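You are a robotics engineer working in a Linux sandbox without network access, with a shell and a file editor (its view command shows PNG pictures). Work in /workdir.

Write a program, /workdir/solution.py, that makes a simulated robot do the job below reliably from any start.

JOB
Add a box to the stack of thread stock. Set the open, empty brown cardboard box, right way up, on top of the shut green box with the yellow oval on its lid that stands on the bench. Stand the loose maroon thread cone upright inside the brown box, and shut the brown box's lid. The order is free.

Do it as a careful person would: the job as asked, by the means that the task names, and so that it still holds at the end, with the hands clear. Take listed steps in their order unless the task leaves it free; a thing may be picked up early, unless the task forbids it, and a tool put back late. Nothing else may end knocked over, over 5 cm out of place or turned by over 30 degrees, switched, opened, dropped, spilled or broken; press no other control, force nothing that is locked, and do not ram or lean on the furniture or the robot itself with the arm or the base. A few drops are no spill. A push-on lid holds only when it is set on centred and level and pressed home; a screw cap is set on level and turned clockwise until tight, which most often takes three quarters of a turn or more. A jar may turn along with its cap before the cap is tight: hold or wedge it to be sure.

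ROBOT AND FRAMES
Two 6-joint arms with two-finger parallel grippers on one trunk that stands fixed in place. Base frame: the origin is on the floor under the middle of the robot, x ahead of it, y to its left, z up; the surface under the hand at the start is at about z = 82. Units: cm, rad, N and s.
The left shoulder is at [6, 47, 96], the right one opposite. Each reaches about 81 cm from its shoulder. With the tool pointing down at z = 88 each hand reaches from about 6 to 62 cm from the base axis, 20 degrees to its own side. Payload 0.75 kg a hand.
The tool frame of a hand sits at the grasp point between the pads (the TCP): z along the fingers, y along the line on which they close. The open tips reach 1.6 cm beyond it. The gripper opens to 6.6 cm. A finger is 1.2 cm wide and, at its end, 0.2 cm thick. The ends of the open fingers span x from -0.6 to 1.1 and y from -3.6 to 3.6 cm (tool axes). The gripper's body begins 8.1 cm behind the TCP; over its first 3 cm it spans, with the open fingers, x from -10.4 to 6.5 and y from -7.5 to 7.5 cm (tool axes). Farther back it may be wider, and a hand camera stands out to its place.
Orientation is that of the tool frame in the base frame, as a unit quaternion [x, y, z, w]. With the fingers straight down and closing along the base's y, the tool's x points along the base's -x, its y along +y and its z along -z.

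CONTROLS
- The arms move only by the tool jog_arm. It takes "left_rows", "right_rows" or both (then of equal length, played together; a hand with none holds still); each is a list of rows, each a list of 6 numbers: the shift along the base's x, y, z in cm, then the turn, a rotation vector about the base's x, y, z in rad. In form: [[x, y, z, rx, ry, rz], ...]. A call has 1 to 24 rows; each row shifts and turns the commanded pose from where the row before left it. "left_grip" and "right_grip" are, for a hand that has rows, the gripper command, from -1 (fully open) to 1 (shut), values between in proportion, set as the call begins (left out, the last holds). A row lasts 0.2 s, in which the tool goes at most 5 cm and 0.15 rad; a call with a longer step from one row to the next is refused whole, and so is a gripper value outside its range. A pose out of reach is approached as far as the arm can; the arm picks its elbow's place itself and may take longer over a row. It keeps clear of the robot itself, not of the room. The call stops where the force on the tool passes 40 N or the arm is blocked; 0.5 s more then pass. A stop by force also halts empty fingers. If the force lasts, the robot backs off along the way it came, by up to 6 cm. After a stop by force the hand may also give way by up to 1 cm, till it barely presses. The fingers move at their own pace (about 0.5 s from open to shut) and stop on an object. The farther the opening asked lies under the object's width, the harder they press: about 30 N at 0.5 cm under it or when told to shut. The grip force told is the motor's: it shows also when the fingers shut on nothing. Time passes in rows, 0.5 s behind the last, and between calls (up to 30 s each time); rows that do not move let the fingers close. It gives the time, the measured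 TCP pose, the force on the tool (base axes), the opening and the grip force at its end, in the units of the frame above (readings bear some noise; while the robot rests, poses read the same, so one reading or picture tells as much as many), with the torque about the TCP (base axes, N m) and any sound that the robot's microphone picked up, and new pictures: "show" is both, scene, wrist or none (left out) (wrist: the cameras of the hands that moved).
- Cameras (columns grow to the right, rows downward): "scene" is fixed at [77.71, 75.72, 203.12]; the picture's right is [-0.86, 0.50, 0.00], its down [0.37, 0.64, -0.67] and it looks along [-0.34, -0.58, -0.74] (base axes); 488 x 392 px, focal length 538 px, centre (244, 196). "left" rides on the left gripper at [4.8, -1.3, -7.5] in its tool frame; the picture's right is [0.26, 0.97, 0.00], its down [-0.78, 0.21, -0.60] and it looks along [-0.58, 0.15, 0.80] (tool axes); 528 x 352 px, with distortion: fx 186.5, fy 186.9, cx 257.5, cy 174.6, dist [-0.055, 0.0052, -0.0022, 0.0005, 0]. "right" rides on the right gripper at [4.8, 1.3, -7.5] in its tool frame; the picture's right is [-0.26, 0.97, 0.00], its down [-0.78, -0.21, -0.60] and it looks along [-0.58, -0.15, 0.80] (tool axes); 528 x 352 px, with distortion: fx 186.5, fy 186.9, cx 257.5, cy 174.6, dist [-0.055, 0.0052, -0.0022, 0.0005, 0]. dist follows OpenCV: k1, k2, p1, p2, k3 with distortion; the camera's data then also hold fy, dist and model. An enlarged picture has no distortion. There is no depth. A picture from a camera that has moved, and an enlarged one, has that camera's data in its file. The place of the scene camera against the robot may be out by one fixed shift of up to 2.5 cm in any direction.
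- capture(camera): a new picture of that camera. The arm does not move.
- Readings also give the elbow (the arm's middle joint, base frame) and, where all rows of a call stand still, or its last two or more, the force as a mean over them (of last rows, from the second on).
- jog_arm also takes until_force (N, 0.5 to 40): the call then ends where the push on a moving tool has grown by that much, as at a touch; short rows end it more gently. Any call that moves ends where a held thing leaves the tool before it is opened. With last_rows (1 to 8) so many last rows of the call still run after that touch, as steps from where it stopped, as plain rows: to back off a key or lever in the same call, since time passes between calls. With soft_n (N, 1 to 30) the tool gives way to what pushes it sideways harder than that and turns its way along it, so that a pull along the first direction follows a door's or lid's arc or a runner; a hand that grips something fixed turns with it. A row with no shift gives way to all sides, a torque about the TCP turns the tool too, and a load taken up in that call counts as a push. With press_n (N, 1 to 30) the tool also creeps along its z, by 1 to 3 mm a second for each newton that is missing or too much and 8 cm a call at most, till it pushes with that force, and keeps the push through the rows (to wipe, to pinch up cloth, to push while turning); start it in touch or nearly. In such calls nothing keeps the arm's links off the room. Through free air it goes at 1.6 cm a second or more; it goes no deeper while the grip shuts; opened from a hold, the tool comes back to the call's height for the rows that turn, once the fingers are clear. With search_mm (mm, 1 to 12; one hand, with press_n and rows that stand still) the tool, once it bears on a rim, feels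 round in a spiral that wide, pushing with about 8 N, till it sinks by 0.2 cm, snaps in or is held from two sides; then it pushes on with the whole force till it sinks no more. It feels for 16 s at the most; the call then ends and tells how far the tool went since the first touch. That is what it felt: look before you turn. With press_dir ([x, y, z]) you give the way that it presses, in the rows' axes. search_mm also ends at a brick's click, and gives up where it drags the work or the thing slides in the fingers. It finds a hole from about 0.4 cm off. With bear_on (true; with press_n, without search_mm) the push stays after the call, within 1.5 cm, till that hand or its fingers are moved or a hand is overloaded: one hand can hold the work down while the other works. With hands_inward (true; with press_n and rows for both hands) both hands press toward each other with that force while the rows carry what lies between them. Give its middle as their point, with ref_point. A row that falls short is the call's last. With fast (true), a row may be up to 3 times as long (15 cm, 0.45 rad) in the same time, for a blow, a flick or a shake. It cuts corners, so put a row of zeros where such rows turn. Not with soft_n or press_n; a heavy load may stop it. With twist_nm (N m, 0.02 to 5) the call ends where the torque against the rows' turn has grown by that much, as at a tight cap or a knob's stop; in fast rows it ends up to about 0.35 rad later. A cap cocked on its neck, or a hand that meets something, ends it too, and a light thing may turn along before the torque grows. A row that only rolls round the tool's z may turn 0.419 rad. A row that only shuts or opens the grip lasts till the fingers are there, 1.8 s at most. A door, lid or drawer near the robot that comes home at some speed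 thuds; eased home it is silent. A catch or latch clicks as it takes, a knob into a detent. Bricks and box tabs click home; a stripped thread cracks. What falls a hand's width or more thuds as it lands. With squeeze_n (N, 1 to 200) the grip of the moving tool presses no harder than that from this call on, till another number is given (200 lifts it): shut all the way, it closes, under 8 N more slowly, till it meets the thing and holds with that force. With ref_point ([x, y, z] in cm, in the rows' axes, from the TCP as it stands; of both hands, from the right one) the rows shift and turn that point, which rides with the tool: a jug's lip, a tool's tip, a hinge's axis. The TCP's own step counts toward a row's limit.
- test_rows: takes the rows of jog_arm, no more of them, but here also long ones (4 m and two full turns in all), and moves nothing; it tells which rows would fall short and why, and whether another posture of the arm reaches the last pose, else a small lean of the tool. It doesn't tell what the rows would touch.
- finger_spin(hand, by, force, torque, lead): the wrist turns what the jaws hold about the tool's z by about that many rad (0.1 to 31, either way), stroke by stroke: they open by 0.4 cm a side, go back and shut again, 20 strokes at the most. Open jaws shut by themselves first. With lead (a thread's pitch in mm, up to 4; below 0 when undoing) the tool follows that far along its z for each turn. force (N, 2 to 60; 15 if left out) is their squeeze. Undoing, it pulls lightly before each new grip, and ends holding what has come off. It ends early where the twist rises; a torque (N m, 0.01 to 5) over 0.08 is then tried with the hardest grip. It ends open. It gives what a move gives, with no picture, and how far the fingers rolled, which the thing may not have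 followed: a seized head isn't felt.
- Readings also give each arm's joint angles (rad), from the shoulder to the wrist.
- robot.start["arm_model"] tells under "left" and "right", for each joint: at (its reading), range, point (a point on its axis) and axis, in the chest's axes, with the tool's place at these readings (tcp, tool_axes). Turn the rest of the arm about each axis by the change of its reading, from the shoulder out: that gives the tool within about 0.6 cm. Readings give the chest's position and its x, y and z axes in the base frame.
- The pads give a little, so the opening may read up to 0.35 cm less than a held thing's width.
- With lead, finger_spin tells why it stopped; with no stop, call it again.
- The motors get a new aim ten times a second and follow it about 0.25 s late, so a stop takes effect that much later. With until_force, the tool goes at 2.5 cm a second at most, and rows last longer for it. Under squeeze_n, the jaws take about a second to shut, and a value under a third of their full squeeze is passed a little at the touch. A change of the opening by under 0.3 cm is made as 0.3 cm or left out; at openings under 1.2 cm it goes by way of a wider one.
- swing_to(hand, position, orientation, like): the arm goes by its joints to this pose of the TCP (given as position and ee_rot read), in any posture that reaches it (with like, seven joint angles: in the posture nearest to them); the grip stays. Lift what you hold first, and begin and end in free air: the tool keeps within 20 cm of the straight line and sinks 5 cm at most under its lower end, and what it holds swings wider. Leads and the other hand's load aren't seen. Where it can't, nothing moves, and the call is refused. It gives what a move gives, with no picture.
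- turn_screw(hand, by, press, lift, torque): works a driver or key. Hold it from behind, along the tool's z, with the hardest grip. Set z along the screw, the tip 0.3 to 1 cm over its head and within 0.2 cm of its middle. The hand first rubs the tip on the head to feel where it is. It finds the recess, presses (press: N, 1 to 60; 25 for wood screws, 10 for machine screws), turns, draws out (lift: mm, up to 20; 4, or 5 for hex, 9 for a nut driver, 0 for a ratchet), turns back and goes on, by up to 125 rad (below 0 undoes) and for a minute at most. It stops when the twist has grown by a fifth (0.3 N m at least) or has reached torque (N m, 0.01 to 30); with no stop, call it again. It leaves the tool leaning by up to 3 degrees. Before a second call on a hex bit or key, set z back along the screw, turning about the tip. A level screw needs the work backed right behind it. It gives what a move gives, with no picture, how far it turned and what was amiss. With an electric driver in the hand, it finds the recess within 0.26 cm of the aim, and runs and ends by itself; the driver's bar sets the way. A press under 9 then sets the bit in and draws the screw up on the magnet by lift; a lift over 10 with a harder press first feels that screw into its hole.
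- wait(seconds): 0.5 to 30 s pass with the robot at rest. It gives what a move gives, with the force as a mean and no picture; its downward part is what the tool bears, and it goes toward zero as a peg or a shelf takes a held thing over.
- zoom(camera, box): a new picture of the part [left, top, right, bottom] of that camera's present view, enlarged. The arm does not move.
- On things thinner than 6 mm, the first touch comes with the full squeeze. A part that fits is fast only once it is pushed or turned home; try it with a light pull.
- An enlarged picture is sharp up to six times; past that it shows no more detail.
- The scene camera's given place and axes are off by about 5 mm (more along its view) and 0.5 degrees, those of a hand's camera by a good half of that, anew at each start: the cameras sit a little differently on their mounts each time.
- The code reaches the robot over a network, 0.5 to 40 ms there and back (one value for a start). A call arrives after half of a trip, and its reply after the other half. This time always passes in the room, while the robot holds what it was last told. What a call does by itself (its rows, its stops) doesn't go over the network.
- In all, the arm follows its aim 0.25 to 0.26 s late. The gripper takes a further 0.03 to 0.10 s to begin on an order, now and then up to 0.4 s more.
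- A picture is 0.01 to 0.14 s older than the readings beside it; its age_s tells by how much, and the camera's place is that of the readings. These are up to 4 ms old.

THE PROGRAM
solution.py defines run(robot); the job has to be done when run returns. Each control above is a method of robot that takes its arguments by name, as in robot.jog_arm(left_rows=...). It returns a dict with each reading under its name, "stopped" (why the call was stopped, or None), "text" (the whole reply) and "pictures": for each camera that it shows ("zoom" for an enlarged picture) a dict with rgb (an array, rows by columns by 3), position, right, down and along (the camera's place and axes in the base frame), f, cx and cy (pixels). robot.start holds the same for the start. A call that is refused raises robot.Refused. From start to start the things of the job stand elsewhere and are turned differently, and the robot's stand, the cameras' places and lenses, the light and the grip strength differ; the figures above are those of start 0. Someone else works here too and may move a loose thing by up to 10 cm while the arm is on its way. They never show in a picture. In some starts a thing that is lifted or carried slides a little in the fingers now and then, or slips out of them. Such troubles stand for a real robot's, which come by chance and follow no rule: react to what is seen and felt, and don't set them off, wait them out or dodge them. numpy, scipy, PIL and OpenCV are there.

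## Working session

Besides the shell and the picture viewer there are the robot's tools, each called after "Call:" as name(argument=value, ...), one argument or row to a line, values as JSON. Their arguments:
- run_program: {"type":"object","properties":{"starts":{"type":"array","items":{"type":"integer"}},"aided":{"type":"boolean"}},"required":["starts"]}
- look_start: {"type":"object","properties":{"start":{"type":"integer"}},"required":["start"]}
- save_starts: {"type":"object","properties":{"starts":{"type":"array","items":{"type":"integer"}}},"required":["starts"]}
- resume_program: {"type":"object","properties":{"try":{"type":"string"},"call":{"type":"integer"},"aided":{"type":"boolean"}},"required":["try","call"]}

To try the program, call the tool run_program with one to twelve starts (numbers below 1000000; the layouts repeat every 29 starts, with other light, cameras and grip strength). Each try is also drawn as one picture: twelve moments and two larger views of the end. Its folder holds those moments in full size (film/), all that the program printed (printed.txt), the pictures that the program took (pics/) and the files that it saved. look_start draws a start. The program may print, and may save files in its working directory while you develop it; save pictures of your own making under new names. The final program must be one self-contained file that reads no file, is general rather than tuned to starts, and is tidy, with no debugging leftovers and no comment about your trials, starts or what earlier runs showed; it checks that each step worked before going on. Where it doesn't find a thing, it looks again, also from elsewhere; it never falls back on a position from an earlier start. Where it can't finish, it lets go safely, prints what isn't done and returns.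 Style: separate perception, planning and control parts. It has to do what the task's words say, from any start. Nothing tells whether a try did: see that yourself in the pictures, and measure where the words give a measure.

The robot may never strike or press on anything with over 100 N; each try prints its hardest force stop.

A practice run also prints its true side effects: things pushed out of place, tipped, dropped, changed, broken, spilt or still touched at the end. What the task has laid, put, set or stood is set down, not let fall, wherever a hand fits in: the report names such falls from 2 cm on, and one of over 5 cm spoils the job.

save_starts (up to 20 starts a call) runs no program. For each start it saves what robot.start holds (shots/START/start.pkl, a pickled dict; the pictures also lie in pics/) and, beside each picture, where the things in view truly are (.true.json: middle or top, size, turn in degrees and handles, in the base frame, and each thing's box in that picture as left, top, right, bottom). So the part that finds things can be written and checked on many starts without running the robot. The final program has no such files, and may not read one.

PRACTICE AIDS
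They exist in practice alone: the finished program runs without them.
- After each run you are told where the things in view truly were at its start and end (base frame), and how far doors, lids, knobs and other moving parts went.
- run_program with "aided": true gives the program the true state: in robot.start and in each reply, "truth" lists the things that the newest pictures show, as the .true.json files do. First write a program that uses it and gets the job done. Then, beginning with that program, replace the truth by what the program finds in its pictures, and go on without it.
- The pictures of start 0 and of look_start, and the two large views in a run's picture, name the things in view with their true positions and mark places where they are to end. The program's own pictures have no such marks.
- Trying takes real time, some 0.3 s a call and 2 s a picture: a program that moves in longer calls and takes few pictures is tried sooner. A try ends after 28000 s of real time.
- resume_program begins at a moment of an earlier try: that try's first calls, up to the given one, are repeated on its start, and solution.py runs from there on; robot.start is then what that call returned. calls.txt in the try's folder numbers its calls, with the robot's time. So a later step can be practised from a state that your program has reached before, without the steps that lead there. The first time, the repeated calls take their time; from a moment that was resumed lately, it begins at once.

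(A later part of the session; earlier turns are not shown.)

```bash
cd /workdir; cat $(ls -d runs/* | tail -1)/x.txt | grep -v '^  [ud]' | cut -c1-130
```

```text
start d 49.9 err [-0.15 -0.    0.12] [-0.1 -0.2 -0.4] F [-9.3, 12.5, -4.9] 16 bias [ 0.24 -0.65 -0.18]
54 d 53.9 err [ 0.08 -0.19 -0.09] [-0.3 -0.4 -0.4] F [-13.6, 16.9, -10.2] 24 bias [ 0.24 -0.65 -0.18]
  s d 53.9 err [ 0.08 -0.19 -0.09] [-0.3 -0.4 -0.4] F [-13.6, 16.9, -10.2] 24 bias [ 0.24 -0.65 -0.18]
56 d 56.0 err [ 0.11 -0.29 -0.23] [-0.3 -0.2 -0.4] F [-15.2, 19.6, -11.2] 27 bias [ 0.24 -0.65 -0.18]
  s d 56.0 err [-0.06 -0.06 -0.53] [ 0.8  0.6 -0. ] F [-4.9, 3.7, -6.9] 9 bias [-0.12  0.04  0.71]
57 d 56.9 err [-0.36  0.36  0.83] [-0.1 -0.2  0.1] F [-17.0, 19.2, -13.5] 29 bias [-0.12  0.04  0.71]
  s d 57.1 err [-0.09 -0.05 -0.15] [0.3 0.4 0.1] F [-15.9, 18.5, -9.1] 26 bias [ 0.23 -0.32 -0.12]
58 d 58.0 err [-0.11  0.24  1.02] [-0.7 -0.7 -0.1] F [-17.5, 20.8, -14.4] 31 bias [ 0.06 -0.05  1.  ]
  s d 58.1 err [ 0.14 -0.03  0.05] [-0.1 -0.  -0.3] F [-18.8, 22.5, -13.1] 32 bias [ 0.17 -0.28 -0.02]
59 d 59.0 err [-0.09  0.16  0.73] [-0.5 -0.4  0.3] F [-18.7, 23.5, -14.5] 33 bias [ 0.06 -0.18  0.71]
  s d 59.1 err [ 0.06 -0.14 -0.04] [ 0.1 -0.2 -0.2] F [-7.0, 7.9, -1.8] 11 bias [ 0.18 -0.23 -0.5 ]
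59.6 d 59.5 err [-0.07  0.17  0.35] [-0.2 -0.3  0.2] F [-19.7, 25.5, -16.0] 36 bias [ 0.16 -0.24  0.32]
  s d 59.6 err [ 0.08 -0.03 -0.04] [-0.1 -0.2  0.2] F [-15.4, 18.6, -10.5] 26 bias [ 0.23 -0.41 -0.03]
59 d 59.1 err [ 0.55 -0.64 -2.6 ] [1.5 1.2 0.2] F [25.4, -28.2, 11.7] 40 bias [ 0.23 -0.41 -0.03]
  s d 59.1 err [-0.07  0.2   0.54] [-0.  -0.1  0.1] F [-8.3, 10.0, -8.8] 16 bias [-0.02  0.18  2.03]
58 d 58.1 err [ 0.47 -0.42 -2.07] [1.5 0.8 0.1] F [23.0, -25.8, 10.4] 36 bias [ 0.2  -0.15  0.34]
  s d 58.0 err [-0.02 -0.03 -0.06] [0.1 0.2 0. ] F [20.6, -25.7, 11.5] 35 bias [-0.26  0.27  2.41]
57 d 57.2 err [ 0.55 -0.53 -2.05] [ 1.3  1.1 -0. ] F [20.3, -23.2, 9.1] 32 bias [ 0.3  -0.17  0.23]
  s d 57.1 err [0.14 0.04 0.09] [ 0.  -0.2  0.3] F [17.1, -19.4, 7.3] 27 bias [-0.25  0.37  2.28]
55 d 55.3 err [ 0.49 -0.7  -1.64] [ 1.1  0.7 -0. ] F [17.9, -20.9, 8.5] 29 bias [ 0.07 -0.3   0.18]
  s d 55.1 err [-0.14 -0.03  0.15] [ 0.1  0.  -0.1] F [17.7, -19.2, 8.5] 27 bias [-0.41  0.4   1.82]
start d 50.1 err [ 0.04  0.03 -0.01] [-0.1  0.1  0.5] F [-8.9, -15.5, -7.1] 19 bias [0.19 0.27 0.27]
54 d 54.0 err [ 0.05  0.04 -0.01] [ 0.2 -0.2  0.4] F [-11.6, -18.1, -10.3] 24 bias [0.19 0.27 0.27]
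  s d 54.0 err [ 0.05  0.04 -0.01] [ 0.2 -0.2  0.4] F [-11.6, -18.1, -10.3] 24 bias [0.19 0.27 0.27]
56 d 56.0 err [ 0.15  0.13 -0.11] [ 0.2 -0.2  0.4] F [-13.2, -19.4, -11.7] 26 bias [0.19 0.27 0.27]
  s d 56.0 err [ 0.15  0.13 -0.11] [ 0.2 -0.2  0.4] F [-13.2, -19.4, -11.7] 26 bias [0.19 0.27 0.27]
57 d 57.1 err [ 0.17  0.21 -0.12] [ 0.2 -0.2  0.4] F [-15.0, -22.3, -11.5] 29 bias [0.19 0.27 0.27]
  s d 57.0 err [-0.04  0.06 -0.63] [-0.8  0.6  0.1] F [-2.9, -3.4, -5.6] 7 bias [-0.31 -0.26  0.99]
58 d 58.0 err [-0.2  -0.37  1.34] [ 0.9 -0.7 -0.3] F [-14.4, -22.8, -14.2] 30 bias [-0.05 -0.2   1.69]
  s d 58.1 err [0.02 0.05 0.16] [ 0.1 -0.  -0. ] F [-10.1, -13.2, -6.1] 18 bias [0.14 0.18 0.35]
59 d 58.9 err [-0.21 -0.3   1.25] [ 1.1 -0.7 -0.1] F [-17.2, -24.7, -14.8] 34 bias [-0.08 -0.22  1.7 ]
  s d 59.1 err [0.05 0.04 0.1 ] [0.  0.  0.1] F [-17.0, -25.3, -13.9] 34 bias [0.13 0.08 0.45]
59.6 d 59.4 err [-0.11 -0.2   0.56] [ 0.5 -0.5 -0.5] F [-16.3, -26.3, -14.5] 34 bias [-0.11 -0.07  0.86]
  s d 59.7 err [-0.04  0.14 -0.01] [0.1 0.2 0.3] F [2.9, 4.3, 7.2] 9 bias [ 0.22 -0.09  0.31]
59 d 59.0 err [ 0.33  0.51 -2.63] [-1.8  1.6  0.1] F [21.6, 30.9, 12.6] 40 bias [ 0.22 -0.09  0.31]
  s d 58.9 err [-0.13 -0.03  0.31] [ 0.2 -0.3  0.3] F [20.0, 30.6, 14.4] 39 bias [-0.39 -0.7   3.12]
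58 d 58.2 err [ 0.53  0.65 -2.42] [-1.6  1.3 -0.1] F [20.4, 29.1, 11.0] 37 bias [0.1  0.04 0.6 ]
  s d 57.9 err [-0.11 -0.07  0.16] [ 0.2 -0.2  0.4] F [19.0, 26.5, 12.3] 35 bias [-0.61 -0.72  2.83]
57 d 57.2 err [ 0.23  0.47 -1.15] [-0.9  0.5  0.1] F [14.6, 21.3, 9.9] 28 bias [-0.05  0.08  0.78]
  s d 57.0 err [-0.12 -0.    0.07] [0.1 0.1 0.1] F [10.5, 16.8, 5.7] 21 bias [-0.36 -0.7   2.87]
55 d 55.2 err [ 0.42  0.35 -1.69] [-1.5  1.1 -0.5] F [15.2, 22.8, 8.9] 29 bias [ 0.04 -0.03  0.73]
  s d 55.0 err [0.08 0.06 0.04] [ 0.3 -0.1 -0.1] F [16.4, 21.8, 10.0] 29 bias [-0.38 -0.38  2.42]
pre d 49.7 err [-0.   -0.02 -0.1 ] [ 0.2 -0.1  0. ] F [2.0, 1.7, 7.1] 8 bias [ 0.35  0.05 -0.38]
z1.0 d 49.6 err [-0.01 -0.08  0.13] [ 0.2  0.2 -0.2] F [-8.6, -9.8, 2.4] 13 bias [ 0.35  0.05 -0.38]
z0.5 d 49.6 err [-0.   -0.06  0.61] [ 0.4  0.2 -0.1] F [-5.2, -6.1, 8.6] 12 bias [ 0.35  0.05 -0.38]
z0.0 d 49.6 err [0.05 0.06 1.11] [ 0.7 -0.1  0.1] F [0.1, -1.3, 12.2] 12 bias [ 0.35  0.05 -0.38]
z-0.5 d 49.5 err [0.1  0.15 1.55] [ 1.2 -0.  -0.2] F [3.2, 2.0, 17.5] 18 bias [ 0.35  0.05 -0.38]
z-1.0 d 49.4 err [0.13 0.19 2.04] [ 1.7 -0.3 -0.2] F [2.8, 2.1, 20.1] 20 bias [ 0.35  0.05 -0.38]
z-1.5 d 49.3 err [0.17 0.23 2.55] [ 2.2 -0.5 -0.2] F [1.5, -0.4, 21.5] 22 bias [ 0.35  0.05 -0.38]
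z-2.0 d 49.3 err [0.37 0.4  3.05] [ 2.8 -1.2 -0.3] F [2.2, 3.0, 19.9] 20 bias [ 0.35  0.05 -0.38]
z-2.5 d 49.2 err [0.47 0.49 3.52] [ 3.2 -1.4 -0.6] F [3.0, 3.5, 22.2] 23 bias [ 0.35  0.05 -0.38]
```

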